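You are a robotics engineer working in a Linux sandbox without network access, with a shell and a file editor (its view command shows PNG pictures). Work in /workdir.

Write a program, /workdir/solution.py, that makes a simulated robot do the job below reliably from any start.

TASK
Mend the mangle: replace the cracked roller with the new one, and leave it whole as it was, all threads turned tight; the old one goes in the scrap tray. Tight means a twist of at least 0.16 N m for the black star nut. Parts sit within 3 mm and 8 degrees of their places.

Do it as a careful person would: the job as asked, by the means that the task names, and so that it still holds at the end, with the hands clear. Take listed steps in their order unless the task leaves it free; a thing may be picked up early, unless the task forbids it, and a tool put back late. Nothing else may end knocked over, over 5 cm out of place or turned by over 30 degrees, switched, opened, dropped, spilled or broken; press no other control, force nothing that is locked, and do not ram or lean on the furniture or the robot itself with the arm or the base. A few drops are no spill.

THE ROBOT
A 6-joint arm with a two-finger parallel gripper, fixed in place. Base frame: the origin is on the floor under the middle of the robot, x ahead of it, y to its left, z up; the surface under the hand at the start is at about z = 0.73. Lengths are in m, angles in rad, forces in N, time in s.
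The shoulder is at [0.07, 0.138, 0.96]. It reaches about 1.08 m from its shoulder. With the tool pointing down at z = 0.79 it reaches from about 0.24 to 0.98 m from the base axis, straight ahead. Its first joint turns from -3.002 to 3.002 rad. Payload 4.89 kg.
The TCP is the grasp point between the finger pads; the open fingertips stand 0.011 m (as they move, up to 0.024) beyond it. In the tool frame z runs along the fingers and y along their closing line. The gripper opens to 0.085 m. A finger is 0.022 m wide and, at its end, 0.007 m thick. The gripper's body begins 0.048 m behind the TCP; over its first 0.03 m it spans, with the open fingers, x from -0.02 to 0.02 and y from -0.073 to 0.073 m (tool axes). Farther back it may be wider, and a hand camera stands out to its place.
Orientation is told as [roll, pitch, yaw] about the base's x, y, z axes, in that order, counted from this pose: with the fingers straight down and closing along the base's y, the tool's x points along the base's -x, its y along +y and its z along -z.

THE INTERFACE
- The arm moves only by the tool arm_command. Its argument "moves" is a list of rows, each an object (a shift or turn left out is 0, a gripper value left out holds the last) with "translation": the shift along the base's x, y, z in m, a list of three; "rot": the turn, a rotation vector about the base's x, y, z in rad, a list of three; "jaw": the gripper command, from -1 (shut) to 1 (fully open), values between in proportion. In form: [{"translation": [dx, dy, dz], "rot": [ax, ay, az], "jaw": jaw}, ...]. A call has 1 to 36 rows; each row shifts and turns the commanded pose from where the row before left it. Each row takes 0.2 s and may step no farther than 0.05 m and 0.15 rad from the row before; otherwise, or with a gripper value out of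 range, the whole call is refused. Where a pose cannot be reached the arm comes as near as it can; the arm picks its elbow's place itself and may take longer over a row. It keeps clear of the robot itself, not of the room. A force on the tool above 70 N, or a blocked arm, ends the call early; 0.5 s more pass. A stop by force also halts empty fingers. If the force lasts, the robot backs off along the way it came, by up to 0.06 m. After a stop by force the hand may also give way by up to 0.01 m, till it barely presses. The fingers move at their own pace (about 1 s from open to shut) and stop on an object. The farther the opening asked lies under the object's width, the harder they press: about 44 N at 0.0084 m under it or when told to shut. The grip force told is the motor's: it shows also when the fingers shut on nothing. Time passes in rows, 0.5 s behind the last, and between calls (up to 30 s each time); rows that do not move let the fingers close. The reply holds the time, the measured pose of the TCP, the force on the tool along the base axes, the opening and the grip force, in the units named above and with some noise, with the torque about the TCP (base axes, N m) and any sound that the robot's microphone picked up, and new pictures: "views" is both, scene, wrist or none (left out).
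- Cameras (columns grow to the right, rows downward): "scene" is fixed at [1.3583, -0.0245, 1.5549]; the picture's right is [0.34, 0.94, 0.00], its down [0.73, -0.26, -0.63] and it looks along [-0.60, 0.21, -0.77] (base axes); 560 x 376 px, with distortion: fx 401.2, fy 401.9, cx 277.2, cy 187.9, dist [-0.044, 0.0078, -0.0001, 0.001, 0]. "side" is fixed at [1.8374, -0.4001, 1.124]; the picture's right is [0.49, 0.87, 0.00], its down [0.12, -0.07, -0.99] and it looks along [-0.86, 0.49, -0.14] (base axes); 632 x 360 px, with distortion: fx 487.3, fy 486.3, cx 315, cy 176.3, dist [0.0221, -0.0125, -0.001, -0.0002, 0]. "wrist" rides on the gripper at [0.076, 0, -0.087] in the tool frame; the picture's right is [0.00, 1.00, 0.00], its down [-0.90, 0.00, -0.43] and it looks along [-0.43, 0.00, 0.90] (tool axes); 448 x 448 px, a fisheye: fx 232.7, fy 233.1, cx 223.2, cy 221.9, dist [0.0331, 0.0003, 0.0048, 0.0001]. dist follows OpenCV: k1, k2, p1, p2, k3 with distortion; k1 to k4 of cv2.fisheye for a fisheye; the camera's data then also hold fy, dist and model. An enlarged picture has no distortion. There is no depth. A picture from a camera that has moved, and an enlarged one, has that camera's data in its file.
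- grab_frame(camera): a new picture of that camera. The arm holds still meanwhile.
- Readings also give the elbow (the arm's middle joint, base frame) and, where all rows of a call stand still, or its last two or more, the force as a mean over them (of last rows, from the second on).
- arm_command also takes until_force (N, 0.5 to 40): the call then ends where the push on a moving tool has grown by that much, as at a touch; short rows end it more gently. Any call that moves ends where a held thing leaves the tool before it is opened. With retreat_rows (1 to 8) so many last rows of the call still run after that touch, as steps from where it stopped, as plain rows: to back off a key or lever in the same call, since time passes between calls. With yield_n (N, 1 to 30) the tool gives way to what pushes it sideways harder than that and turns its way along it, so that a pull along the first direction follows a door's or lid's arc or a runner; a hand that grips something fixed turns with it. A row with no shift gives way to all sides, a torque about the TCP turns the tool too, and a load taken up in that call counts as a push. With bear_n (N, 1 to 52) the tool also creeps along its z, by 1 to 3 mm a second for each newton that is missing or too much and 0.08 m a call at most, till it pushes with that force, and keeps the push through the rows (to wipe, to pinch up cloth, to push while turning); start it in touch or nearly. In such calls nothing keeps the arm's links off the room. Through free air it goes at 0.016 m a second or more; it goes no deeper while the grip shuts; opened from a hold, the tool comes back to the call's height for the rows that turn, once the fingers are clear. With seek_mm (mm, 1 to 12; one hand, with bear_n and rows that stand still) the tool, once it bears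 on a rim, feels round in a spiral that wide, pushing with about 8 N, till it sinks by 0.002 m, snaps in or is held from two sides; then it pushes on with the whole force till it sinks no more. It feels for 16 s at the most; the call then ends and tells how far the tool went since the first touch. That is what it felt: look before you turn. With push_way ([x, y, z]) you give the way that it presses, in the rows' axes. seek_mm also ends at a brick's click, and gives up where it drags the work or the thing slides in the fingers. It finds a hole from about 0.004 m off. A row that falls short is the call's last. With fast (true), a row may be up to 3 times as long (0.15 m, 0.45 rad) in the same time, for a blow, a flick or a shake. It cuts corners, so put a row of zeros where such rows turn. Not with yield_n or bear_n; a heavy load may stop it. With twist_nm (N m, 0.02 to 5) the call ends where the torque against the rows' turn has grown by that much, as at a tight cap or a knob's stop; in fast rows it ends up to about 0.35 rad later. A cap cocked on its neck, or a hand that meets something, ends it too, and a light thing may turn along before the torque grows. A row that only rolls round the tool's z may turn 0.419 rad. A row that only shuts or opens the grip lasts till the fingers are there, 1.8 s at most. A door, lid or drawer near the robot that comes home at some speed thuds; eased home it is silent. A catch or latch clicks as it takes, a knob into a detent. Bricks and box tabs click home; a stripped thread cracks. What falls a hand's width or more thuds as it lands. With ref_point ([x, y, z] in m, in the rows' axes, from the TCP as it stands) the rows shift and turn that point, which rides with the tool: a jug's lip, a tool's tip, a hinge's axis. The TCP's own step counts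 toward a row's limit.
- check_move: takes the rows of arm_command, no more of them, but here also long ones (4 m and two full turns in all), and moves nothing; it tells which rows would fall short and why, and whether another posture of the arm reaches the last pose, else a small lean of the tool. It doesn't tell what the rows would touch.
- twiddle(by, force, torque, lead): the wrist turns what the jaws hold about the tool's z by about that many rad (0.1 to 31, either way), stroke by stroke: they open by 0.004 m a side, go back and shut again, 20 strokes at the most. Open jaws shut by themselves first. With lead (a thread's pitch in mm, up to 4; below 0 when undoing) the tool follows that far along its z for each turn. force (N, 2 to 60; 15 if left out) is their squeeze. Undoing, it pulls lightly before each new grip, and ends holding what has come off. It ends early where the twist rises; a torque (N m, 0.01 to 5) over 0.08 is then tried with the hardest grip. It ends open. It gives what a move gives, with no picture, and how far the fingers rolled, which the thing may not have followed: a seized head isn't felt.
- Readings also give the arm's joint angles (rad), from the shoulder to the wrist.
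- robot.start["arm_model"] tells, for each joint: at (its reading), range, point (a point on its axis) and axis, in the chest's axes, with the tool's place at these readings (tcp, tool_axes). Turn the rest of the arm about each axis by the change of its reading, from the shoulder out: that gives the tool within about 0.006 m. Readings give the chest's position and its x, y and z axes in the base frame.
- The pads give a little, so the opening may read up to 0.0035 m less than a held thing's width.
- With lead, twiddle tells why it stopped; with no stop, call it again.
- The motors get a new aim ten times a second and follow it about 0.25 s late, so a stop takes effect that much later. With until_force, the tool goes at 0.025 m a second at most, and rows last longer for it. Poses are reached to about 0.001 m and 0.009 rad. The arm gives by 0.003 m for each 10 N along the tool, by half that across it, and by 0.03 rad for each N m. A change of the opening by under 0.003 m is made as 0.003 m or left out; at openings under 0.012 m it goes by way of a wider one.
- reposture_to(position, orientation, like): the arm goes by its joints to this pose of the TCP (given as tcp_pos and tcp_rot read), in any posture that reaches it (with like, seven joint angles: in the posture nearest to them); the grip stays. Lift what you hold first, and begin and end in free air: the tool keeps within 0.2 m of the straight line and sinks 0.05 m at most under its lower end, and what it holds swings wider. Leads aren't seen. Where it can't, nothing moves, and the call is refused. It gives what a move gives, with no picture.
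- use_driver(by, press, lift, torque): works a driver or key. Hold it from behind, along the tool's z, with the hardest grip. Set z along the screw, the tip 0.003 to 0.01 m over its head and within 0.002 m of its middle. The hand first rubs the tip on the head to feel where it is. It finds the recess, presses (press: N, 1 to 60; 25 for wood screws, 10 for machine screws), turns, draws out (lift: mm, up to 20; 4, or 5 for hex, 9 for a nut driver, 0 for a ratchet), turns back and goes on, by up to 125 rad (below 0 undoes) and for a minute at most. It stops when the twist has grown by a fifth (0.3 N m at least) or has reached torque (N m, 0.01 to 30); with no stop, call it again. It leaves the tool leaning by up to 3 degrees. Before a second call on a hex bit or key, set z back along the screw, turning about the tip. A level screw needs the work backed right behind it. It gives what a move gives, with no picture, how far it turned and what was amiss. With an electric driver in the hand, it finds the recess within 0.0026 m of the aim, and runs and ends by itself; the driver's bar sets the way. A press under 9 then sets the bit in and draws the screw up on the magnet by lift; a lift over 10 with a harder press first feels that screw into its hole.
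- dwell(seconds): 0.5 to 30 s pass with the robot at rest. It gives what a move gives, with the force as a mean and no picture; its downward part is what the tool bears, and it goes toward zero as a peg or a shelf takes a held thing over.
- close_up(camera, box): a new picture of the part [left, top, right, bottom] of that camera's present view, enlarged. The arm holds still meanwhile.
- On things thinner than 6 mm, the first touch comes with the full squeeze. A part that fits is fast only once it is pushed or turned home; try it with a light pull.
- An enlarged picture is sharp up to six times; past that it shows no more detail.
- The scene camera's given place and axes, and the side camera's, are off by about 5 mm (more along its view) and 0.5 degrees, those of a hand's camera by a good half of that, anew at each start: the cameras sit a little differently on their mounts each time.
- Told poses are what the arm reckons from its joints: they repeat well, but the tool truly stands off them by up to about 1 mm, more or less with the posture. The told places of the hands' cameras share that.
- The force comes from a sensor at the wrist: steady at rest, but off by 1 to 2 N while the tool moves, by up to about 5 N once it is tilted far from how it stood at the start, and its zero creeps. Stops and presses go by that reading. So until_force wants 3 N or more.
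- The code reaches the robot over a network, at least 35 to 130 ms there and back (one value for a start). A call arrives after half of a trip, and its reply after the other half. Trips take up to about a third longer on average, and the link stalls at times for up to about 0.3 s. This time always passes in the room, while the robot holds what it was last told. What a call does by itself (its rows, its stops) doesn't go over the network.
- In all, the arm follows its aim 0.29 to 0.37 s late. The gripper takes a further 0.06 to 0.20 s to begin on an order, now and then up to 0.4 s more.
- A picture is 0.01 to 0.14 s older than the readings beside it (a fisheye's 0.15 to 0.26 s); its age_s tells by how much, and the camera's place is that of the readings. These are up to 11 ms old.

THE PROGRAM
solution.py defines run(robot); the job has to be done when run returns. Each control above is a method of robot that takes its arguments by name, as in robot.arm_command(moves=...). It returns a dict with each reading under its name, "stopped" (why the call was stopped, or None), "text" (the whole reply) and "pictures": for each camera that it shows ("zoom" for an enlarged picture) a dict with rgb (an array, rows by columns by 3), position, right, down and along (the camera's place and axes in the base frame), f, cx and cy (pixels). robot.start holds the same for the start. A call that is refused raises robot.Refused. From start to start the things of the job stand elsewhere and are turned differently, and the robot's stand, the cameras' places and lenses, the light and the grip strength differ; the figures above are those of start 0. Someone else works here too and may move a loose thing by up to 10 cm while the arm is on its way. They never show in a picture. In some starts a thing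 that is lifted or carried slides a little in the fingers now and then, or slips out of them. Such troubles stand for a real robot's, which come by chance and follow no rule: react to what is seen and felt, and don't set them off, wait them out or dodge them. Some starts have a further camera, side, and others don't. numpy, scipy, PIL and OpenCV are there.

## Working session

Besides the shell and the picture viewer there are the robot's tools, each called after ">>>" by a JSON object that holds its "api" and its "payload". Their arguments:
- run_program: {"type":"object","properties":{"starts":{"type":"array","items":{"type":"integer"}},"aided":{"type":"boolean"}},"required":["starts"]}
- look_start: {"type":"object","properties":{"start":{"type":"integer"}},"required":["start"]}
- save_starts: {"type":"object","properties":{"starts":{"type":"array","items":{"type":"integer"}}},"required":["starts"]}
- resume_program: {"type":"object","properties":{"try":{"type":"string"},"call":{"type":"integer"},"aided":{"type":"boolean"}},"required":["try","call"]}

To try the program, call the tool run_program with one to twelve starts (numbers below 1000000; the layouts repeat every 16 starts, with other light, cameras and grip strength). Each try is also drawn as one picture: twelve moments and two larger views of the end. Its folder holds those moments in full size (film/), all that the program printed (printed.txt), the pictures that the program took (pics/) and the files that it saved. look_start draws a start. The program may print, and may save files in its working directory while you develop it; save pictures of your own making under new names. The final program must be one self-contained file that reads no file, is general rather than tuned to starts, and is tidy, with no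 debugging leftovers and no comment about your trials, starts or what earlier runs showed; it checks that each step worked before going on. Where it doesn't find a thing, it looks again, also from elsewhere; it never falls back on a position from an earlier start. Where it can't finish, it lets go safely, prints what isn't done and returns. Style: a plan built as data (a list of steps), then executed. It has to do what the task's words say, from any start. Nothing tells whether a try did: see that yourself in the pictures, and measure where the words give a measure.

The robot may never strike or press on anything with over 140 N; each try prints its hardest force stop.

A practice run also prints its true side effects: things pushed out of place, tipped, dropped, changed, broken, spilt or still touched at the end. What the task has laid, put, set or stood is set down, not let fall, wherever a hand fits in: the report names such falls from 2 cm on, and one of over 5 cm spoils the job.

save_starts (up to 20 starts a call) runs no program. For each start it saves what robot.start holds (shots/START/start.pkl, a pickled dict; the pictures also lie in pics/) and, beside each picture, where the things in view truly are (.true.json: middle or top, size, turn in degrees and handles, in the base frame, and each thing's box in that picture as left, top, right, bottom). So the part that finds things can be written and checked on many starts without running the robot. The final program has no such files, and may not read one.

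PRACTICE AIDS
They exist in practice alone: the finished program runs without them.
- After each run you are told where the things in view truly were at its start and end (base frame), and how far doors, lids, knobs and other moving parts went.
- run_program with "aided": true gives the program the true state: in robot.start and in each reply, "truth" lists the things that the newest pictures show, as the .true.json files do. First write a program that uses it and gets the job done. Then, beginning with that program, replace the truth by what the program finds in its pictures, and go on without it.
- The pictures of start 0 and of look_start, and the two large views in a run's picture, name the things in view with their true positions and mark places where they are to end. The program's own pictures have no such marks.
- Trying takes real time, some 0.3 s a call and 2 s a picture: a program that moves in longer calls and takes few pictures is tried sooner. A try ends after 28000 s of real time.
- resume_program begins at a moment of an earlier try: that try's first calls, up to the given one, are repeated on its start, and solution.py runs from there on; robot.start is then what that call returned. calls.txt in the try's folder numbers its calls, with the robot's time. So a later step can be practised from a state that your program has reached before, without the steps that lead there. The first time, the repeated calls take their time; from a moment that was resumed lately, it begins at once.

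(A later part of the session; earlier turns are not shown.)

```bash
cd /workdir && sed -n 1,270p dev/p5_job.py
```

```text
# ---------------------------------------------------------------- the steps

SNUG, FIRM = 0.15, 0.48  # N m: the twist at which a nut has come down, and that to which it is drawn up
HOLDS = 0.2  # N m that a tight nut withstands backward
REGRIP = 2.4  # the wrist's roll at which a stroke begins
TIP = -0.52  # the hand's pitch when it takes a tumbled part to tip it up


class Job(Workplace):

    def __init__(self, robot):
        super().__init__(robot)
        self.way_home = Pose()
        self.shunned = []

    # ------------------------------------------------------------ looking round

    def find_mangle(self):
        """Takes hints from the fixed cameras and checks them with the hand's, from a safe distance."""
        arm, start, hints = self.arm, self.robot.start, []
        for name, picture in start['pictures'].items():
            if name != 'wrist':
                hints += self.guesses([View(picture)], self.frame, lie(0), SHOULDER + 0.3 * X, 1.0)[:2 if name == 'scene' else 1]
        places = [pose.p for _, pose in ranked(hints, 3) if 0.3 < radius_of(pose.p) < 1.1]
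        places += [SHOULDER + turn(angle * Z) @ outward(arm.hand.p) * 0.7 for angle in (0, -0.6, 0.6, -1.2, 1.2)]
        height, inner = max(start['tcp_pos'][2], 1.02), radius_of(np.array(start['tcp_pos']))
        for place in places:
            spin = np.copysign(1.57, arm.spin)
            for radius, z in ((inner, height), (max(radius_of(place) - 0.25, 0.4), 1.02)):
                self.move(upright((SHOULDER + radius * outward(place)) * [1, 1, 0] + z * Z, spin))
            self.put(self.frame, Pose.flat([*place[:2], TABLE], 0))
            self.far_views.append(self.look())
            if self.spot(self.far_views[-1:], self.frame, 0.3):
                for view in self.far_views:
                    self.balance(view)
                return
        raise Trouble('the mangle is not to be found')

    def survey(self):
        """Looks at the mangle from all round: that corrects the hand camera's told place and shows the free table."""
        frame = self.frame
        views = self.views_round(frame.pose.p, HIGH)
        for spin, end in zip(np.copysign(0.8, self.arm.spin) * np.array([3, 1, -1, -3]), (-1, 1, -1, 1)):
            place = frame.pose([0.06 * end, 0, 0])
            place[2] = TRAVEL
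            self.move(within_reach(upright(place - max(radius_of(place) - 0.88, 0) * outward(place), spin)))
            views.append(self.look())
        places = [frame.pose.p[:2] for view in views if self.spot([view], frame)]
        if len(places) < 5:
            raise Trouble('the mangle is not seen from all round')
        pose = Pose.flat([*np.mean(places, 0), TABLE], frame.pose.yaw)
        pose, fix = fit(views, FRAME.joined(self.riders()), pose, reach=0.012, fix=self.fix)
        pose, fix = fit(views, FRAME, pose, reach=0.003, others=self.riders(), fix=fix)
        self.put(frame, pose)
        if sum(view.agreement(FRAME, pose, self.known(frame)) < SEEN for view in views) > 1:
            raise Trouble('the views of the mangle do not agree')
        self.fix, frame.slack = fix, ON_TABLE
        for view in self.far_views:
            view.correct(fix)
        self.map_table(self.far_views + views)
        for thing in (self.new, self.tray):
            if not self.spot(self.far_views + views[:3], thing, 0.55):
                self.sweep(thing)
        self.map_table(self.far_views + views)
        point, way = self.tray.pose.p[:2], unit(np.cross(self.new.pose.p - self.tray.pose.p, Z))[:2]
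        self.back = point, way * np.sign((point - pose.p[:2]) @ way)

    # ------------------------------------------------------------ taking and setting down

    def grasp(self, part, spin=None, grip=None):
        """Looks at a part and shuts the fingers on it."""
        arm = self.arm

        def hand():
            place = part.pose.p
            if part.shape is NUT and part.seated:
                return upright((self.frame.pose * part.seat).at_height(place[2]).p + part.grip, arm.spin)
            if part.tumbled:
                hands = [axes * Pose.flat(0.02 * Z, yaw) for axes in self.tipping_axes(part) for yaw in (0, np.pi)]
            else:
                hands = [pose * Pose(part.grip if grip is None else grip) for pose in part.alike(Pose.flat(place, part.pose.yaw))]
            return min((within_reach(pose, place) for pose in hands), key=lambda pose: self.awkward(pose, part, spin))

        for stand in (lambda: within_reach(hand().at_height(TRAVEL)), lambda: hand() + 0.032 * Z)[:1 + int(part.pose.p[2] < 0.825)]:
            self.open_for(part.width(hand()))
            self.find(part, stand)
        if part.shape is NUT and part.seated:
            arm.roll(self.biting(part, spin or 0))
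        self.open_for(part.width(hand()))
        self.close_on(part, hand())

    def open_for(self, width):
        if abs(self.arm.width - width - 0.018) > 0.003:
            self.arm.jaws(width + 0.018)

    def close_on(self, part, goal):
        arm = self.arm
        arm.go(goal * Pose(0.03 * Z))
        if arm.feel(goal, 8, 0.005):
            raise Trouble(f'the fingers met something on their way to the {part.name}')
        arm.jaws(0)
        if abs(arm.width - part.width(goal)) > 0.003:
            part.astray = not part.seated
            raise Trouble(f'the fingers have not got the {part.name}')
        self.span = arm.width
        self.note_hold(part)

    def note_hold(self, part):
        """The fingers centre a part and square it up, all but its tilt between the pads."""
        hold = self.arm.hand.inv() * part.pose
        across = unit(hold.R[1] * [1, 1, 0]) if part.shape is NUT else np.round(hold.R[1])
        self.held, self.hold = part, Pose(hold.p * [1, 0, 1], turn(swing(hold.R @ across, Y)) @ hold.R)

    def release(self, margin=0.016):
        part, self.held = self.held, None
        part.pose = self.arm.hand * self.hold
        part.bite = self.arm.hand.yaw - self.frame.pose.yaw if part.seated else None
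        self.arm.jaws(self.span + margin)

    def lower(self):
        """Lets the held part down where it is, till it touches, and draws the hand back."""
        self.arm.feel(self.arm.aim.at_height(TABLE), 5)
        self.held.astray = True
        self.release()
        self.arm.go(self.arm.aim * Pose(0.04 * Z))

    def draw_out(self, part, force=15):
        """Lifts the held part off its seat, unless it sticks."""
        start = self.arm.aim
        if self.arm.feel(start + part.depth * Z, force, 0.004):
            self.mind_grip()
            self.arm.go(start)
            return False
        part.seated = False
        return True

    def take(self, part):
        if self.held is not part:
            self.stand_up(part)
            self.grasp(part)
        if part.tumbled:
            self.lower()
            raise Trouble(f'the {part.name} is not upright')
        if part.seated and not self.draw_out(part):
            self.release()
            raise Trouble(f'the {part.name} sticks')
        self.arm.rise()

    def carrying(self, place):
        """The hand's pose that brings the held part to this place, where it can the same way round as it was."""
        part = self.held
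        hands = [pose * self.hold.inv() for pose in part.alike(place)]
        costs = [self.awkward(hand, part) + 8 * (k > 0 and part.shape is not NUT) + 1000 * (hand.R[2, 2] < 0.7) for k, hand in enumerate(hands)]
        return hands[np.argmin(costs)]

    def set_down(self, part, place, base=None, depth=0.04, play=0.004):
        """Lowers the held part onto place(), which may depend on the thing base, and lets go once it lies there."""
        arm = self.arm

        def over(height):
            hand = self.carrying(place()) + depth * Z
            return within_reach(hand.at_height(max(hand.p[2], height)))

        if base:
            self.find(base, lambda: over(TRAVEL))
            self.find(base, lambda: over(0))
        else:
            self.move(over(0))
            self.look()
        goal = self.carrying(place())
        arm.go(goal + depth * Z)
        arm.feel(goal + -0.008 * Z)
        self.look()
        if abs(part.pose.p[2] - place().p[2]) + min(part.size, 0.1) * angle_between(part.pose.R[:, 2], place().R[:, 2]) / 2 > play:
            raise Trouble(f'the {part.name} does not come down onto its place')
        self.release()
        part.seated = base is self.frame
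        arm.go(arm.aim + 0.04 * Z)
        if not self.spot([self.look()], part):
            part.seated = False
            self.seek(part)
        if part.off(part.pose, place()) > 4 * play:
            raise Trouble(f'the {part.name} has not stayed in its place')

    def free_cells(self, clearance, stride):
        """Free places on the table within easy reach."""
        cells = self.grid[::stride, ::stride].reshape(-1, 2)
        return cells[(clearance(cells) > 0.03) & (np.abs(radius_of(cells) - 0.64) < 0.23)]

    def risk(self, cells):
        """What places cost for lying far back, near the table's edge or near an earlier mishap."""
        cost = 10 * np.maximum(self.behind(cells) + 0.05, 0) + 1.5 * np.maximum(0.16 - self.room([])(cells), 0)
        return cost + sum(10 * np.maximum(0.12 - norm(cells - place[:2]), 0) for place in self.shunned)

    def free_spot(self, part, taken):
        """A place on the table near the mangle with room for the part and the fingers."""
        clearance = self.room(taken)
        cells = self.free_cells(clearance, 2)
        risk = self.risk(cells)
        spine = np.linspace(-1, 1, 9)[:, None] * max(part.size - 0.016, 0) * X
        choices = []
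        for swivel in np.radians(np.arange(-90, 90, 15) if part.size > 0.05 else [0]):
            yaw = self.frame.pose.yaw + swivel
            room = clearance(cells[:, None] + (spine @ turn(yaw * Z).T)[:, :2]).min(1)
            cost = risk + norm(cells - (self.frame.pose * part.seat).p[:2]) + 0.05 * abs(swivel) + 15 * np.maximum(0.065 - room, 0)
            choices += [(-cost[k], Pose.flat([*cells[k], TABLE], yaw) * part.lies[0]) for k in np.argsort(cost)[:8] if room[k] > 0.03]
        if not choices:
            raise Trouble(f'there is no room on the table for the {part.name}')
        return best(choices)[1]

    def lay_aside(self, part):
        self.take(part)
        taken = self.known(part)
        if self.bar.seated:
            taken.append((BAR, self.free_spot(self.bar, taken)))
        place = self.free_spot(part, taken)
        self.shunned.append(place.p)
        self.set_down(part, lambda: place)
        self.shunned.pop()

    def scrap(self, part):
        self.take(part)
        self.set_down(part, lambda: self.tray.pose * part.lies[1], self.tray, 0.04, 0.006)

    def install(self, part):
        self.take(part)
        short = FREE_RUN * (part.shape is NUT)
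        self.set_down(part, lambda: self.frame.pose * part.seat + short * Z, self.frame, part.depth - short, 0.0025)

    # ------------------------------------------------------------ parts that have fallen

    @staticmethod
    def tipping_axes(part):
        """Level axes at a tumbled part's middle such that turning it about their y brings its top up; upside down, it has several."""
        ways = [pose.R[:, 0] for pose in part.alike(part.pose)] if part.pose.R[2, 2] < -0.85 else [-part.pose.R[:, 2]]
        return [Pose.flat(part.pose.p, np.arctan2(way[1], way[0])) for way in ways]

    def roomiest(self, part, choices):
        """Of these axes, those where the leaning hand and the wrist have the most room to tip the part, with their score."""
        clearance = self.room(self.known(part))

        def leeway(axes):
            _, stretch, joints = posture(axes * Pose(R=turn((TIP + np.pi / 2) * Y)))
            if stretch > LONGEST - 0.02 or abs(spin_of(axes)) > 1.7:
                return -1.0
            return min(clearance(axes(np.outer(np.linspace(-0.1, 0.16, 8), X))).min(), clearance(joints).min(), 0.075)

        places = np.array([axes.p for axes in choices])
        costs = 0.05 * self.risk(places[:, :2]) + 0.01 * norm(places - part.pose.p)
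        return best((leeway(axes) - cost, axes) for axes, cost in zip(choices, costs))

    def make_room(self, part):
        """Returns the axes about which a tumbled part can be tipped where it lies, or else carries it to a better place."""
        height = TABLE - (part.shape.corners @ part.pose.R[2]).min()
        cells = self.free_cells(self.room(self.known(part)), 6)
        most, roomy = self.roomiest(part, [upright([*cell, height], spin) for cell in cells for spin in (-1.5, -1, -0.5, 0.5, 1, 1.5)])
        score, axes = self.roomiest(part, self.tipping_axes(part))
        if score > most - 0.015:
            return axes
        self.grasp(part)
        self.arm.rise()
        place = roomy * self.tipping_axes(part)[0].inv() * part.pose
        self.set_down(part, lambda: place)
        return None

    def tip(self, part, axes):
        """Turns a tumbled part toward upright, by a quarter turn at most."""
        arm = self.arm
```

```bash
cd /workdir && sed -n 270,530p dev/p5_job.py; cat dev/tail.py dev/build.sh dev/ed.py
```

```text
        arm = self.arm
        pitches = TIP + np.linspace(0, min(angle_between(part.pose.R[:, 2], Z), np.pi / 2), 13)
        hands = [axes * Pose(R=turn(pitch * Y)) * Pose(0.0205 * Z) for pitch in pitches]
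        self.open_for(part.width(axes))
        self.move(axes + 0.08 * Z)
        self.close_on(part, hands[0])
        arm.go(*[hand + 0.02 * Z for hand in hands], step=0.01)
        self.mind_grip()
        self.lower()
        arm.go(axes + 0.1 * Z)

    def stand_up(self, part):
        """Finds a part that has gone astray, and tips it till it stands upright."""
        for _ in range(9):
            if part.astray:
                self.seek(part)
            if not part.tumbled:
                return
            axes = self.make_room(part)
            if axes:
                self.tip(part, axes)
        raise Trouble(f'the {part.name} will not stand upright')

    # ------------------------------------------------------------ the nuts

    def biting(self, nut, spin):
        """The wrist's roll near spin at which the fingers meet the nut's rim as they left it, so that they don't turn it as they shut."""
        if nut.bite is None:
            return spin
        return spin + wrap(upright(nut.pose.p, spin).yaw - self.frame.pose.yaw - nut.bite, nut.period)

    def regrip(self, nut, spin):
        arm = self.arm
        self.release(0.011)
        spin = self.biting(nut, spin)
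        arm.roll(spin)
        arm.go(upright((self.frame.pose * nut.seat).at_height(arm.aim.p[2]).p, spin))
        arm.jaws(0)
        self.note_hold(nut)
        self.mind_grip()

    def run_out(self, nut):
        """How far the hand holds the nut above its seat."""
        return self.arm.aim.p[2] - nut.grip[2] - nut.seat.p[2] - TABLE

    def unscrew(self, nut):
        self.stand_up(nut)
        if not nut.seated:
            return
        self.grasp(nut, REGRIP)
        for _ in range(14):
            if not self.arm.roll(-SPIN, PITCH * (self.run_out(nut) < FREE_RUN)):
                raise Trouble(f'the {nut.name} does not turn')
            if self.run_out(nut) > FREE_RUN and self.draw_out(nut, 6):
                return
            self.regrip(nut, REGRIP)
        raise Trouble(f'the {nut.name} does not come off')

    def screw_down(self, nut):
        if not nut.seated:
            self.install(nut)
        self.doubt_nuts()
        self.grasp(nut, -REGRIP)
        for _ in range(14):
            near = self.run_out(nut) < 0.0012
            if self.arm.roll(SPIN, PITCH * (self.run_out(nut) > 0), 0.16 if near else 0.4, twist_nm=SNUG):
                self.regrip(nut, -REGRIP)
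            elif self.run_out(nut) < 0.003:
                return self.tighten(nut)
            else:
                self.arm.roll(-SPIN, PITCH)
                raise Trouble(f'the {nut.name} binds before it is down')
        raise Trouble(f'the {nut.name} does not run down its thread')

    def draw_up(self, nut):
        """Turns the held nut in short steps till it takes the twist FIRM or the fingers slip on it; tells how far it gave."""
        arm, turned, gave, most = self.arm, 0.0, 0.0, 0.0
        while arm.twist < FIRM and (most < 1.5 * HOLDS or turned < gave + 0.7):
            if arm.spin > SPIN - 0.1:
                self.regrip(nut, -1.0)
            step = np.interp(arm.twist, (0.25, 0.45), (0.06, 0.03))
            if turned > 12 or not arm.roll(arm.spin + step):
                raise Trouble(f'the {nut.name} does not get tight')
            turned += step
            if arm.twist > most + 0.03:
                most, gave = arm.twist, turned
        return gave

    def holds(self):
        """Whether the held nut withstands the twist HOLDS backward."""
        for _ in range(20):
            self.arm.roll(self.arm.spin - 0.012)
            if self.arm.twist < -HOLDS:
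                return True
        return False

    def doubt_nuts(self):
        for nut in self.nuts:
            nut.tight = False

    def tighten(self, nut):
        """Draws a nut up, tries it backward and draws it up again. Where it gives, the other nut is no longer sure."""
        arm = self.arm
        if self.held is not nut:
            self.grasp(nut, 0)
        elif abs(arm.spin) > 1.5:
            self.regrip(nut, 0)
        gave = self.draw_up(nut)
        holds = self.holds()
        if not holds:
            arm.roll(arm.spin - 0.6)
        if max(gave, self.draw_up(nut)) > 0.4:
            self.doubt_nuts()
        self.release()
        arm.rise()
        self.find(nut, lambda: arm.aim.at_height(TRAVEL))
        if nut.pose.p[2] - TABLE - nut.seat.p[2] > 0.0025:
            raise Trouble(f'the {nut.name} is not down on the bar')
        nut.tight = holds

    def even_up(self):
        """Tightening one nut can ease the other: goes from one to the other till both hold."""
        for nut in self.nuts * 4:
            if not nut.tight:
                self.tighten(nut)

    # ------------------------------------------------------------ the whole mangle

    def stand_for_mangle(self, home, margin, reach):
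        """The free pose nearest to home that the mangle can be carried to, with both nuts within reach."""
        now, clearance = self.frame.pose, self.room(self.known(*self.mangle()))
        outline = np.array([(x, y, 0) for x in np.linspace(-0.134, 0.134, 10) for y in both(0.054)] + [(x, 0, 0) for x in (-0.19, -0.14, 0.14, 0.19)])
        places = level_grid(home.p, 0.3, 0.01).reshape(-1, 1, 2)
        least, choices = min(clearance(now(outline)).min(), 0.015), []
        for swivel in np.radians(np.arange(-60, 61, 10)):
            change = wrap(home.yaw + swivel - now.yaw, np.pi)
            rooms = [clearance(now.p[:2] + share * (places - now.p[:2]) + (outline @ turn((now.yaw + share * change) * Z).T)[:, :2]).min(1)
                     for share in np.linspace(0, 1, 7)[1:]]
            studs = places + np.outer(both(STUD_X), turn((now.yaw + change) * Z)[:2, 0])
            cost = (norm(places[:, 0] - home.p[:2]) + 0.1 * abs(swivel) + 4 * np.maximum(margin - rooms[-1], 0)
                    + 100 * (np.min(rooms, 0) < least) + 100 * (radius_of(studs).max(1) > reach))
            choices.append((-cost.min(), Pose.flat([*places[cost.argmin(), 0], TABLE], now.yaw + change)))
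        merit, pose = best(choices)
        if merit < -100:
            raise Trouble('there is no free way for the mangle')
        return pose

    def shift_mangle(self, margin, reach):
        """Carries the whole mangle by its bar, just clear of the table, and notes its way home."""
        arm, frame = self.arm, self.frame
        self.grasp(self.bar, 0, 0.005 * Z)
        home = frame.pose * self.way_home
        goal = self.stand_for_mangle(home, margin, reach)
        self.held, start = None, arm.aim
        try:
            arm.go(start + 0.013 * Z, step=0.003)
            arm.send(arm.rows([goal * frame.pose.inv() * start + 0.013 * Z], 0.012, 0.06))
            self.put(frame, Pose.flat((arm.hand * start.inv() * frame.pose).at_height(TABLE).p, arm.hand.yaw - start.yaw + frame.pose.yaw))
            arm.send(arm.rows([arm.aim.at_height(start.p[2] - 0.001)], 0.003))
            arm.jaws(0.05)
            arm.rise()
            self.find(frame, lambda: within_reach(arm.aim.at_height(0.93)))
        finally:
            self.way_home = frame.pose.inv() * home
        if frame.off(frame.pose, goal) > 0.015:
            raise Trouble('the mangle has not arrived')

    def draw_near(self):
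        if max(radius_of(self.frame.pose(nut.seat.p)) for nut in self.nuts) > 0.885:
            self.shift_mangle(0.04, 0.86)

    def put_back(self):
        if self.frame.off(self.way_home, Pose()) > 0.015:
            self.shift_mangle(0.005, np.inf)

    def inspect(self):
        """Looks the closed mangle over from all round."""
        if not all(nut.tight for nut in self.nuts):
            raise Trouble('the nuts do not both hold')
        views = self.views_round(self.frame.pose.p, 0.93)
        for part in (self.bar, *self.nuts):
            if not self.spot(views, part) or part.off(part.pose, self.frame.pose * part.seat) > 0.008:
                raise Trouble(f'the {part.name} is not seen in its place')

    def withdraw(self):
        """Sets down whatever is still in the hand, and brings the hand clear."""
        if self.held:
            self.lower()
        self.arm.rise()
        place = (self.frame.pose or self.arm.hand).at_height(1.0).p
        self.move(within_reach(upright(place - 0.1 * outward(place), self.arm.spin)))

    def recover(self, afresh):
        """Brings the hand up into free air, with the part if that is loose in it; afresh: the part is laid aside, to be taken anew."""
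        if self.held and self.held.seated:
            self.release()
        try:
            self.mind_grip()
        except Trouble as trouble:
            print(f'  {trouble}')
        if not self.held:
            self.arm.jaws(0.05)
        self.arm.rise()
        if self.held and afresh:
            self.lay_aside(self.held)


PLAN = [
    ('find the mangle', Job.find_mangle),
    ('survey the table', Job.survey),
    ('bring the mangle within reach', Job.draw_near),
    ('unscrew the {}', Job.unscrew, 'first nut'),
    ('lay the {} aside', Job.lay_aside, 'first nut'),
    ('unscrew the {}', Job.unscrew, 'second nut'),
    ('lay the {} aside', Job.lay_aside, 'second nut'),
    ('lay the {} aside', Job.lay_aside, 'spring bar'),
    ('lay the {} aside', Job.lay_aside, 'first block'),
    ('lay the {} aside', Job.lay_aside, 'second block'),
    ('put the {} in the scrap tray', Job.scrap, 'cracked roller'),
    ('fit the {}', Job.install, 'new roller'),
    ('fit the {}', Job.install, 'first block'),
    ('fit the {}', Job.install, 'second block'),
    ('fit the {}', Job.install, 'spring bar'),
    ('set the {} on its stud', Job.install, 'first nut'),
    ('screw the {} down', Job.screw_down, 'first nut'),
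    ('set the {} on its stud', Job.install, 'second nut'),
    ('screw the {} down', Job.screw_down, 'second nut'),
    ('make sure that both nuts are tight', Job.even_up),
    ('put the mangle back', Job.put_back),
    ('look the mangle over', Job.inspect),
    ('withdraw the hand', Job.withdraw),
]


def attempt(job, step, names, tries=6):
    for number in range(tries):
        try:
            if number:
                job.recover(afresh=number % 2 == 0)
            step(job, *(job.things[name] for name in names))
            return True
        except Trouble as trouble:
            print(f'  {trouble}')
    return False


def run(robot):
    job = Job(robot)
    for number, (words, step, *names) in enumerate(PLAN):
        print(words.format(*names))
        if not attempt(job, step, names):
            attempt(job, lambda job: job.recover(afresh=True), (), 1)
            attempt(job, Job.withdraw, (), 2)
            print('Not done: ' + '; '.join(words.format(*names) for words, _, *names in PLAN[number:]))
            return
    print('The mangle is mended.')


# ================= DEV ONLY =================
import pickle, time, traceback
np.set_printoptions(precision=1, suppress=True, linewidth=170)
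LOG = []
import builtins; TRACE = []
def print(*a, **k):
    line = ' '.join(map(str, a)); TRACE.append(line)
    if (line.startswith('  ') and not line.startswith('   ') and not line.startswith('  [call') and not line.startswith('  fix')) or line[:1] in 'NT' or globals().get('VERBOSE'): builtins.print(line)
class Rec:
    def __init__(s, robot):
        s.r = robot; s.start = robot.start; s.Refused = robot.Refused; s.truth = robot.start.get('truth'); s.t = 0; LOG.append(('start', {}, robot.start))
    def __getattr__(s, name):
        def call(**k):
            r = getattr(s.r, name)(**k); LOG.append((name, k, r)); s.t = r.get('t', s.t)
            if r.get('pictures'): s.truth = r.get('truth')
            if r.get('stopped') or r.get('heard'): print('      #%d t%.0f STOP %s %s F%s z%.4f' % (len(LOG) - 1, s.t, (r.get('stopped') or '')[:90], r.get('heard') or '', r.get('wrist_force'), r['tcp_pos'][2]))
            return r
        return call
TN = {'mangle': 'mangle', 'scrap tray': 'scrap tray', 'spring bar': 'wooden spring bar', 'cracked roller': 'cracked roller', 'new roller': 'new roller', 'block': 'pressure block', 'nut': 'black star nut'}
def err(job, thing):
    tr = getattr(job.robot, 'truth', None)
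    if not tr or thing.pose is None: return ''
    n = [v for k, v in TN.items() if thing.name.endswith(k)][0]
    c = [t for t in tr if t['name'] == n and 'centre' in t]
    if not c: return '(no truth)'
    t = min(c, key=lambda t: norm(np.array(t['centre']) - thing.pose.p)); p = thing.pose.p
    if n == 'mangle': p = p + 0.023 * np.array([np.cos(np.radians(t['yaw'])), np.sin(np.radians(t['yaw'])), 0]) + 0.065 * Z
    return 'ERR %s yaw %.1f tilt %s' % ((p - t['centre']) * 1000, np.degrees(wrap(thing.pose.yaw - np.radians(t['yaw']), thing.period)), t.get('tilt'))
AG = []; MS = []
_ag = View.agreement
def ag(s, *a, **k):
    AG.append(_ag(s, *a, **k)); return AG[-1]
View.agreement = ag
_match = Workplace.match
def match(s, views, thing, *a):
    r = _match(s, views, thing, *a); MS.append((thing, *r)); return r
Workplace.match = match
def ps(p): return 'None' if p is None else '%s y%.1f l%s' % (p.p * 1000, np.degrees(p.yaw), np.degrees(p.lean[:2]) if p.R[2, 2] > 0.85 else 'UP%s' % (p.R[2] * 10))
_spot = Workplace.spot
def spot(s, view, thing, radius=0.15):
    t0 = time.time(); n = len(MS); r = _spot(s, view, thing, radius)
    ms = sorted([m[1:] for m in MS[n:] if m[0] is thing], key=lambda m: -m[0]) or [(0, Pose())]
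    rival = max([m[0] for m in ms if norm(m[1].p - ms[0][1].p) > 0.008], default=0)
    print('    #%d spot %s %s %.2f/%.2f n%d %s %s %.1fs' % (len(LOG) - 1, thing.name, 'ok' if r else 'MISSED', ms[0][0], rival, len(ms), ps(thing.pose), err(s, thing), time.time() - t0)); return r
Workplace.spot = spot
_held = Workplace.see_held
def see_held(s, view):
    n = len(AG); h = s.hold
    try: _held(s, view)
    finally: print('    #%d held %s %.2f n%d %s moved %s %s' % (len(LOG) - 1, s.held.name, max(AG[n:]), len(AG) - n, ps(s.hold), (s.hold.p - h.p) * 1000, err(s, s.held)))
Workplace.see_held = see_held
_roll = Arm.roll
def roll(s, spin, lead=0.0, step=0.4, **k):
    s0 = s.spin; r = _roll(s, spin, lead, step, **k); TW.append('%.0f' % (s.twist * 100))
    if s.width < 0.034 and abs(spin - s0) > 0.2: print('      #%d roll q6 %.3f p %s F %s Mz %.2f w %.1f' % (len(LOG) - 1, s.spin, s.hand.p * 1000, s.force, s.twist, s.width * 1000))
    return r
Arm.roll = roll
TW = []
def logged(name):
    f = getattr(Job, name)
    def g(s, *a):
        TW.clear(); s0 = s.arm.spin; r = f(s, *a); print('    #%d %s %s -> %s roll %.2f: %s' % (len(LOG) - 1, name, s.held and s.held.name, r, s.arm.spin - s0, ' '.join(TW))); return r
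    setattr(Job, name, g)
logged('draw_up'); logged('holds')
_attempt = attempt
def attempt(job, step, names, *a):
    global JOB
    JOB = job; print('  [call %d, t %.0f, real %.0f]' % (len(LOG) - 1, job.robot.t, time.time() - T0))
    r = _attempt(job, step, names, *a)
    if step is Job.survey: print('  fix', job.fix * 1000, ps(job.frame.pose), err(job, job.frame))
    return r
_run = run
def run(robot):
    global T0
    T0 = time.time(); robot = Rec(robot)
    try:
        _run(robot)
        if 'extra' in globals(): extra(JOB)
    except Exception: print(traceback.format_exc())
    finally:
        print('  [end call %d, t %.0f, real %.0f]' % (len(LOG) - 1, robot.t, time.time() - T0))
        if not globals().get('VERBOSE'): open('trace.txt', 'w').write('\n'.join(TRACE) + '\n'); pickle.dump([(n, k, {**{a: b for a, b in r.items() if a != 'text'}, 'pictures': {c: {a: b for a, b in p.items() if a != 'rgb'} for c, p in r.get('pictures', {}).items()}}) for n, k, r in LOG], open('log.pkl', 'wb'))
#!/bin/bash
# build.sh            -> final solution.py ; build.sh dev [extra.py] -> with logging
cd /workdir
cat dev/p1_model.py dev/p2_vision.py dev/p3_arm.py dev/p4_place.py dev/p5_job.py > solution.py
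if [ "$1" = dev ]; then cat dev/tail.py $2 >> solution.py; fi
python3 -m py_compile solution.py && wc -l solution.py
def sub(f,a,b,n=1):
    f='/workdir/dev/'+{'1':'p1_model.py','2':'p2_vision.py','3':'p3_arm.py','4':'p4_place.py','5':'p5_job.py'}.get(f,f)
    s=open(f).read(); assert s.count(a)==n,(f,a,s.count(a)); open(f,'w').write(s.replace(a,b))
```

```bash
cd /workdir && ls runs | tail -12; ls runs/017_start32 runs/017_start32/pics | head -30; grep -n "" runs/017_start32/trace.txt | grep -v "roll q6" | tail -90 | cut -c1-220; cat dev/dbg.py dev/replay.py
```

```text
016_start6
016_start7
017_start26
017_start27
017_start28
017_start29
017_start30
017_start31
017_start32
017_start33
017_start39
017_start40
runs/017_start32:
calls.txt
film
film.png
log.pkl
pics
printed.txt
solution.py
trace.txt

runs/017_start32/pics:
000_scene.json
000_scene.png
000_side.json
000_side.png
000_wrist.json
000_wrist.png
004_wrist.json
004_wrist.png
006_wrist.json
006_wrist.png
009_wrist.json
009_wrist.png
012_wrist.json
012_wrist.png
015_wrist.json
015_wrist.png
018_wrist.json
018_wrist.png
020_wrist.json
102:    #209 spot new roller ok 0.83/0.00 n1 [884.7 343.8 756.9] y5.9 l[-0.   0.4] ERR [-0.3 -0.2 -0.1] yaw -0.1 tilt 0 0.1s
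103:    #211 spot new roller ok 0.70/0.00 n1 [884.5 343.5 756.8] y5.8 l[-0.1  0.7] ERR [-0.5 -0.5 -0.2] yaw -0.2 tilt 0 0.1s
104:    #217 held new roller 0.81 n1 [ -0.    0.2 -13.5] y0.1 l[-0.   0.5] moved [-0.2  0.2  0.2] ERR [ 0.4 -0.1  0.4] yaw 0.2 tilt 1
105:    #217 spot mangle ok 0.57/0.00 n1 [797.4  51.5 730. ] y20.0 l[0. 0.] ERR [0.1 1.  0. ] yaw 1.0 tilt 0 0.1s
106:    #219 held new roller 0.81 n1 [ -0.4   0.2 -13.1] y-0.0 l[0.  0.3] moved [-0.3  0.   0.4] ERR [-0.6 -0.3  0.8] yaw -0.4 tilt 1
107:    #219 spot mangle ok 0.60/0.00 n1 [797.6  50.9 730. ] y19.7 l[0. 0.] ERR [0.4 0.4 0. ] yaw 0.7 tilt 0 0.1s
108:      #221 t437 STOP stopped in row 15: the force on the tool changed by as much as was asked; the commanded po  F[-0.6, 0.1, -2.8] z0.8037
109:    #222 held new roller 0.76 n1 [ -0.3   0.2 -12.7] y0.0 l[-0.   0.2] moved [ 0.1 -0.   0.4] ERR [-0.5  0.1  1.1] yaw -0.4 tilt 1
110:    #225 spot mangle ok 0.61/0.00 n1 [797.9  50.7 730. ] y19.6 l[0. 0.] ERR [0.7 0.2 0. ] yaw 0.6 tilt 0 0.1s
111:    #225 spot new roller ok 0.74/0.00 n1 [797.5  51.4 791.4] y19.7 l[-0.1  0.3] ERR [-0.5  0.4  1.4] yaw -0.3 tilt 2 0.1s
112:fit the first block
113:  [call 225, t 441, real 730]
114:    #228 spot first block ok 0.81/0.00 n1 [470.3 -18.5 742.6] y19.6 l[0.  0.1] ERR [ 0.3  0.5 -0.4] yaw 0.6 tilt 0 0.1s
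115:    #230 spot first block ok 0.84/0.00 n1 [469.9 -19.  742.4] y19.4 l[ 0.2 -0.4] ERR [-0.1  0.  -0.6] yaw 0.4 tilt 0 0.0s
116:    #236 held first block 0.84 n1 [  0.6   0.2 -26.7] y0.1 l[0.  0.5] moved [0.5 0.2 0.2] ERR [-0.3  0.4 -0.8] yaw 0.0 tilt 1
117:    #236 spot mangle ok 0.59/0.00 n1 [797.8  51.3 730. ] y19.5 l[0. 0.] ERR [0.6 0.8 0. ] yaw 0.5 tilt 0 0.1s
118:    #238 held first block 0.79 n1 [  0.5  -0.  -26.5] y0.2 l[0.1 1.2] moved [-0.1 -0.3  0.2] ERR [-0.3 -0.1 -0.1] yaw -0.3 tilt 1
119:    #238 spot mangle ok 0.64/0.00 n1 [797.6  51.1 730. ] y19.6 l[0. 0.] ERR [0.4 0.6 0. ] yaw 0.6 tilt 0 0.2s
120:      #240 t465 STOP stopped in row 9: the force on the tool changed by as much as was asked; the commanded pos  F[-0.6, -0.5, 1.1] z0.8391
121:    #241 held first block 0.73 n1 [  0.2  -0.2 -26.3] y0.2 l[0.2 1.8] moved [-0.3 -0.2  0.1] ERR [-0.6 -0.4 -0.2] yaw -0.3 tilt 1
122:    #244 spot mangle ok 0.67/0.00 n1 [797.8  50.8 730. ] y19.5 l[0. 0.] ERR [0.6 0.3 0. ] yaw 0.5 tilt 0 0.1s
123:    #244 spot first block ok 0.81/0.00 n1 [708.3  19.5 813.3] y19.5 l[0.  0.2] ERR [-0.7 -0.5  0.3] yaw 0.5 tilt 0 0.1s
124:fit the second block
125:  [call 244, t 470, real 766]
126:    #246 spot second block ok 0.78/0.00 n1 [839.5 -47.  743.7] y20.2 l[ 0.2 -0.9] ERR [-0.5 -0.   0.7] yaw 0.2 tilt 0 0.1s
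127:    #248 spot second block ok 0.86/0.00 n1 [839.4 -47.4 743.4] y20.0 l[-0.1 -0.6] ERR [-0.6 -0.4  0.4] yaw -0.0 tilt 0 0.1s
128:    #254 held second block 0.78 n1 [ -0.1  -0.1 -27.5] y-0.0 l[0.1 0.1] moved [-0.2 -0.1 -0.2] ERR [ 0.1 -0.2  0.1] yaw -0.6 tilt 1
129:    #254 spot mangle ok 0.71/0.00 n1 [798.4  50.5 730. ] y19.8 l[0. 0.] ERR [ 1.2 -0.   0. ] yaw 0.8 tilt 0 0.1s
130:    #256 held second block 0.75 n1 [ -0.1   0.  -27.6] y-0.0 l[0.2 0.3] moved [ 0.1  0.2 -0. ] ERR [-0.5 -0.2 -0.1] yaw -0.6 tilt 0
131:    #256 spot mangle ok 0.70/0.00 n1 [798.2  50.6 730. ] y19.8 l[0. 0.] ERR [1.  0.1 0. ] yaw 0.8 tilt 0 0.1s
132:      #258 t490 STOP stopped in row 9: the force on the tool changed by as much as was asked; the commanded pos  F[-0.1, 0.4, 0.6] z0.8398
133:    #259 held second block 0.79 n1 [  0.   -0.1 -27.5] y-0.1 l[0.3 0.6] moved [ 0.1 -0.1  0.1] ERR [-0.7 -0.4  0.3] yaw -0.1 tilt 0
134:    #262 spot mangle ok 0.70/0.00 n1 [798.4  50.7 730. ] y19.8 l[0. 0.] ERR [1.1 0.2 0. ] yaw 0.8 tilt 0 0.1s
135:    #262 spot second block ok 0.79/0.00 n1 [887.8  81.6 812.7] y18.7 l[2.1 0.6] ERR [-0.2 -0.4  0.7] yaw -1.3 tilt 6 0.1s
136:fit the spring bar
137:  [call 262, t 494, real 798]
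138:    #264 spot spring bar ok 0.90/0.00 n1 [860.8 201.7 735.9] y19.5 l[0.1 0.4] ERR [ 0.8  0.7 -0.1] yaw 0.5 tilt 0 0.0s
139:    #266 spot spring bar ok 0.96/0.00 n1 [860.5 201.5 735.8] y19.5 l[0.2 0. ] ERR [ 0.5  0.5 -0.2] yaw 0.5 tilt 0 0.0s
140:    #272 held spring bar 0.84 n1 [ 11.6   0.  -19.9] y0.0 l[0.  0.2] moved [-0.2  0.  -0. ] ERR [ 0.2 -0.3 -1. ] yaw 0.5 tilt 0
141:    #272 spot mangle ok 0.58/0.00 n1 [797.8  51.6 730. ] y20.0 l[0. 0.] ERR [0.6 1.  0. ] yaw 1.0 tilt 0 0.1s
142:    #274 held spring bar 0.86 n1 [ 11.7   0.2 -20. ] y0.0 l[ 0. -0.] moved [ 0.1  0.2 -0.1] ERR [-0.   0.2 -0.2] yaw 0.0 tilt 0
143:    #274 spot mangle ok 0.66/0.00 n1 [797.7  51.6 730. ] y20.0 l[0. 0.] ERR [0.4 1.  0. ] yaw 1.0 tilt 0 0.1s
144:      #276 t515 STOP stopped in row 16: the force on the tool changed by as much as was asked; the commanded po  F[-0.1, 0.4, 1.8] z0.8511
145:    #277 held spring bar 0.75 n1 [ 11.8   0.3 -19.9] y0.0 l[ 0.  -0.2] moved [0.1 0.1 0.1] ERR [-0.4  0.2 -0.7] yaw -0.1 tilt 0
146:    #280 spot mangle ok 0.63/0.00 n1 [797.6  51.2 730. ] y19.7 l[0. 0.] ERR [0.4 0.7 0. ] yaw 0.7 tilt 0 0.1s
147:    #280 spot spring bar ok 0.89/0.00 n1 [798.1  50.7 831.5] y19.9 l[0.1 0.3] ERR [ 0.1  0.7 -0.5] yaw -0.1 tilt 1 0.1s
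148:set the first nut on its stud
149:  [call 280, t 520, real 833]
150:    #283 spot first nut ok 0.77/0.00 n4 [550.1 -18.7 735.9] y-160.8 l[0.1 0.5] ERR [ 0.1  0.3 -2.1] yaw 0.2 tilt 0 0.1s
151:    #285 spot first nut ok 0.76/0.00 n4 [550.2 -18.9 735.9] y-163.5 l[-0.1  0.2] ERR [ 0.2  0.1 -2.1] yaw -2.5 tilt 0 0.1s
152:    #291 held first nut 0.87 n4 [  0.   -0.  -19.4] y-169.9 l[0.  0.4] moved [ 0.8 -0.   0.1] ERR [ 1.6  0.3 -2.5] yaw -0.3 tilt 0
153:    #291 spot mangle ok 0.67/0.00 n1 [798.2  51.4 730. ] y19.4 l[0. 0.] ERR [1.  0.9 0. ] yaw 0.4 tilt 0 0.1s
154:    #293 held first nut 0.86 n4 [  0.1  -0.  -19.4] y-111.3 l[-0.1  0.3] moved [0.1 0.  0. ] ERR [ 1.5  0.2 -1.9] yaw -0.9 tilt 0
155:    #293 spot mangle ok 0.69/0.00 n1 [797.4  51.4 730. ] y19.3 l[0. 0.] ERR [0.2 0.8 0. ] yaw 0.3 tilt 0 0.1s
156:      #295 t541 STOP stopped in row 6: the force on the tool changed by as much as was asked; the commanded pos  F[3.7, -0.6, -1.8] z0.8834
157:    #296 held first nut 0.91 n4 [ -0.2   0.1 -19.5] y-51.8 l[-0.2  0.3] moved [-0.3  0.1 -0.1] ERR [ 1.4  0.4 -1.9] yaw -2.0 tilt 0
158:  the first nut does not come down onto its place
159:    #299 held first nut 0.89 n4 [ -0.2  -0.1 -19.5] y-50.3 l[-0.2  0.2] moved [ 0.  -0.2  0. ] ERR [ 1.  -0.1 -2.1] yaw -0.5 tilt 0
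160:    #299 spot mangle ok 0.60/0.00 n1 [797.8  51.1 730. ] y19.4 l[0. 0.] ERR [0.6 0.6 0. ] yaw 0.4 tilt 0 0.1s
161:    #301 held first nut 0.89 n4 [ -0.1  -0.1 -19.5] y-50.2 l[-0.2  0.2] moved [ 0.1  0.  -0. ] ERR [ 1.2 -0.6 -2.5] yaw -0.6 tilt 0
162:    #301 spot mangle ok 0.65/0.00 n1 [797.6  51.1 730. ] y19.3 l[0. 0.] ERR [0.3 0.6 0. ] yaw 0.3 tilt 0 0.1s
163:      #303 t550 STOP stopped in row 7: the force on the tool changed by as much as was asked; the commanded pos  F[0.8, -0.5, 0.3] z0.8838
164:    #304 held first nut 0.91 n4 [  0.1  -0.1 -19.4] y-50.2 l[-0.2  0.2] moved [0.2 0.  0.1] ERR [ 1.9  0.5 -2.2] yaw -0.5 tilt 1
165:  the first nut does not come down onto its place
166:    #307 held first nut 0.91 n4 [  0.1   0.  -19.4] y-50.3 l[-0.2  0. ] moved [-0.1  0.1  0. ] ERR [ 1.6 -0.1 -1.9] yaw 0.0 tilt 0
167:      #309 t561 STOP stopped in row 17: the force on the tool changed by as much as was asked; the commanded po  F[-0.3, 0.2, 0.4] z0.7552
168:    #310 held first nut 0.80 n4 [ -0.1  -0.  -19.3] y-49.8 l[-0.2 -0.2] moved [-0.2 -0.1  0. ] ERR [ 1.4 -0.4 -2.1] yaw 0.5 tilt 0
169:    #313 spot first nut ok 0.74/0.00 n4 [549.  -18.3 735.9] y-39.7 l[ 0.1 -0.3] ERR [ 1.  -0.3 -2.1] yaw 0.3 tilt 0 0.1s
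170:    #315 spot first nut ok 0.80/0.00 n4 [548.8 -18.  735.9] y-39.9 l[ 0. -0.] ERR [ 0.8  0.  -2.1] yaw 0.1 tilt 0 0.1s
171:    #317 spot first nut ok 0.75/0.00 n4 [549.  -18.1 736. ] y-40.3 l[ 0.  -0.3] ERR [ 1.  -0.1 -2. ] yaw -0.3 tilt 0 0.1s
172:      #322 t579 STOP stopped in row 5: the held thing left the tool; the commanded pose is now the measured one thud F[-0.1, 0.5, 1.0] z0.9049
173:  the arm was stopped (stopped in row 5: the held thing left the tool; the commanded pose is now the measured one)
174:  the first nut has slipped out
175:    #331 spot first nut ok 0.55/0.32 n40 [629.4   1.3 737.2] y-28.6 lUP[ -0.5  -0.1 -10. ] ERR [ 0.4  0.3 -0.8] yaw -26.6 tilt 180 6.1s
176:    #334 spot first nut ok 0.74/0.00 n4 [628.4   1.7 737.2] y-26.4 lUP[ -0.6  -0.1 -10. ] ERR [-0.6  0.7 -0.8] yaw -24.4 tilt 180 0.1s
177:    #336 spot first nut ok 0.86/0.00 n4 [629.6   1.3 737.2] y-24.8 lUP[ -0.6  -0.1 -10. ] ERR [ 0.6  0.3 -0.8] yaw -22.8 tilt 180 0.1s
178:      #338 t616 STOP stopped in row 5: the force on the tool changed by as much as was asked; the commanded pos  F[-0.6, -0.2, 0.1] z0.7762
179:  the fingers met something on their way to the first nut
180:    #343 spot first nut ok 0.71/0.00 n4 [628.    1.5 737.2] y-19.3 lUP[ -0.6  -0.1 -10. ] ERR [-1.   0.5 -0.8] yaw -17.3 tilt 180 0.1s
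181:    #345 spot first nut ok 0.78/0.00 n4 [629.5   1.4 737.2] y-20.9 lUP[ -0.6  -0.1 -10. ] ERR [ 0.5  0.4 -0.8] yaw -18.9 tilt 180 0.1s
182:      #347 t628 STOP stopped in row 6: the force on the tool changed by as much as was asked; the commanded pos  F[-0.8, -0.1, 2.2] z0.7764
183:  the fingers met something on their way to the first nut
184:    #352 spot first nut ok 0.76/0.00 n4 [629.8   1.4 737.2] y-26.0 lUP[ -0.6  -0.1 -10. ] ERR [ 0.8  0.4 -0.8] yaw -24.0 tilt 180 0.1s
185:    #354 spot first nut ok 0.74/0.00 n4 [629.9   1.4 737.2] y-6.3 lUP[ -0.6  -0.  -10. ] ERR [ 0.9  0.4 -0.8] yaw -4.3 tilt 180 0.1s
186:      #356 t640 STOP stopped in row 5: the force on the tool changed by as much as was asked; the commanded pos  F[-0.2, -0.2, -0.2] z0.7765
187:  the fingers met something on their way to the first nut
188:  [call 356, t 640, real 982]
189:  [call 358, t 643, real 986]
190:Not done: set the first nut on its stud; screw the first nut down; set the second nut on its stud; screw the second nut down; make sure that both nuts are tight; put the mangle back; look the mangle over; withdraw th
191:  [end call 359, t 644, real 987]
import sys; sys.path.insert(0,'/workdir/dev')
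from replay import *
from mont import mont
g=load(); globals().update({k:v for k,v in g.items() if k not in('run','__name__')})
def views_of(log,fix=np.zeros(6),lo=1,hi=10**9):
    out=[]
    for i,(n,k,r) in enumerate(log):
        if lo<=i<=hi and r.get('pictures',{}).get('wrist') is not None and 'tcp_pos' in r:
            H=Pose(r['tcp_pos'],Rotation.from_euler('xyz',r['tcp_rot']).as_matrix())
            v=View(r['pictures']['wrist'],fix,[(hand_shape(r['gripper_width']),H)]); v.H=H; v.i=i; v.raw=r['pictures']['wrist']['rgb']; v.truth=r.get('truth'); v.r=r; out.append(v)
    return out
def draw(v,items,sc=2,crop=None):
    im=cv2.resize(np.ascontiguousarray(v.raw[:,:,::-1]),None,fx=sc,fy=sc,interpolation=cv2.INTER_CUBIC); U=[]
    for sh,p in items:
        pts,_=sh.edges(p.inv()(v.camera.p)); w=p(pts); k=v.sees(w,items)
        for u in v.project(w[k]): U.append(u); cv2.circle(im,tuple(np.round((u+0.5)*sc-0.5).astype(int)),1 if sc>1.5 else 0,(0,0,255),-1)
    if crop:
        c=np.clip((v.project(items[0][1].p)*sc).astype(int),crop//2,448*sc-crop//2).astype(int); im=im[c[1]-crop//2:c[1]+crop//2,c[0]-crop//2:c[0]+crop//2]
    return im
RID=[(BAR,Pose([0,0,.102])),(OLD_ROLLER,Pose([0,0,.06]))]+[(NUT,Pose([e*.12,0,.116])) for e in (-1,1)]+[(BLOCK,Pose([e*.095,0,.0826])) for e in (-1,1)]
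def truth(v,name): return [t for t in (v.truth or []) if t['name']==name and 'centre' in t]
def true_frame(v):
    t=truth(v,'mangle')[0]; y=np.radians(t['yaw']); return Pose.flat([t['centre'][0]-0.023*np.cos(y),t['centre'][1]-0.023*np.sin(y),TABLE],y)
import json
def pic_views(run,fix=np.zeros(6),w=0.085):
    out=[]; fs=sorted(glob.glob(f'/workdir/runs/{run}/pics/*_wrist.json'))
    for f in fs:
        p=json.load(open(f)); p['rgb']=cv2.imread(f[:-4]+'png')[:,:,::-1]; v=View(p,fix)
        if not out: st=pickle.load(open('/workdir/shots/%d/start.pkl'%(int(run.split('start')[1])%16),'rb')); M=v.told.inv()*Pose(st['tcp_pos'],Rotation.from_euler('xyz',st['tcp_rot']).as_matrix())
        v.H=v.told*M; v.blockers=[(hand_shape(w),v.H)]; v.raw=p['rgb']; v.i=int(os.path.basename(f)[:3])-1; out.append(v)
    return out
"""replay.py RUN : runs the present dev build on the recorded replies (pictures come in recorded order)"""
import sys,pickle,glob,os
def load(extra=''):
    g={'__name__':'sol','VERBOSE':True}
    src=''.join(open('/workdir/dev/'+f).read() for f in ('p1_model.py','p2_vision.py','p3_arm.py','p4_place.py','p5_job.py','tail.py'))+extra
    open('/tmp/sol_dev.py','w').write(src); exec(compile(src,'/tmp/sol_dev.py','exec'),g); return g
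class End(BaseException): pass
class Fake:
    offline=True
    class Refused(Exception): pass
    def __init__(s,log,stop=None): s.log=log; s.start=log[0][2]; s.i=0; s.stop=stop or len(log)-1
    def __getattr__(s,name):
        def call(**k):
            s.i+=1
            if s.i>s.stop: raise End()
            n,kk,r=s.log[s.i]
            if n!=name or set(k)!=set(kk): print('DIVERGED at',s.i,name,list(k),n,list(kk)); raise End()
            return r
        return call
def logof(run):
    import cv2
    d='/workdir/runs/'+run; log=pickle.load(open(d+'/log.pkl','rb')); files=sorted(glob.glob(d+'/pics/*.png'),key=lambda f:int(os.path.basename(f).split('_')[0]))
    by={}
    for f in files: by.setdefault(os.path.basename(f)[:-4].split('_')[1],[]).append(f)
    for n,k,r in log:
        for c,p in r.get('pictures',{}).items(): p['rgb']=cv2.imread(by[c].pop(0))[:,:,::-1]
    return log
def replay(run,stop=None,extra='',g=None):
    g=g or load(extra)
    try: g['run'](Fake(logof(run),stop))
    except End: pass
    return g
if __name__=='__main__': replay(sys.argv[1],int(sys.argv[2]) if len(sys.argv)>2 else None)
```

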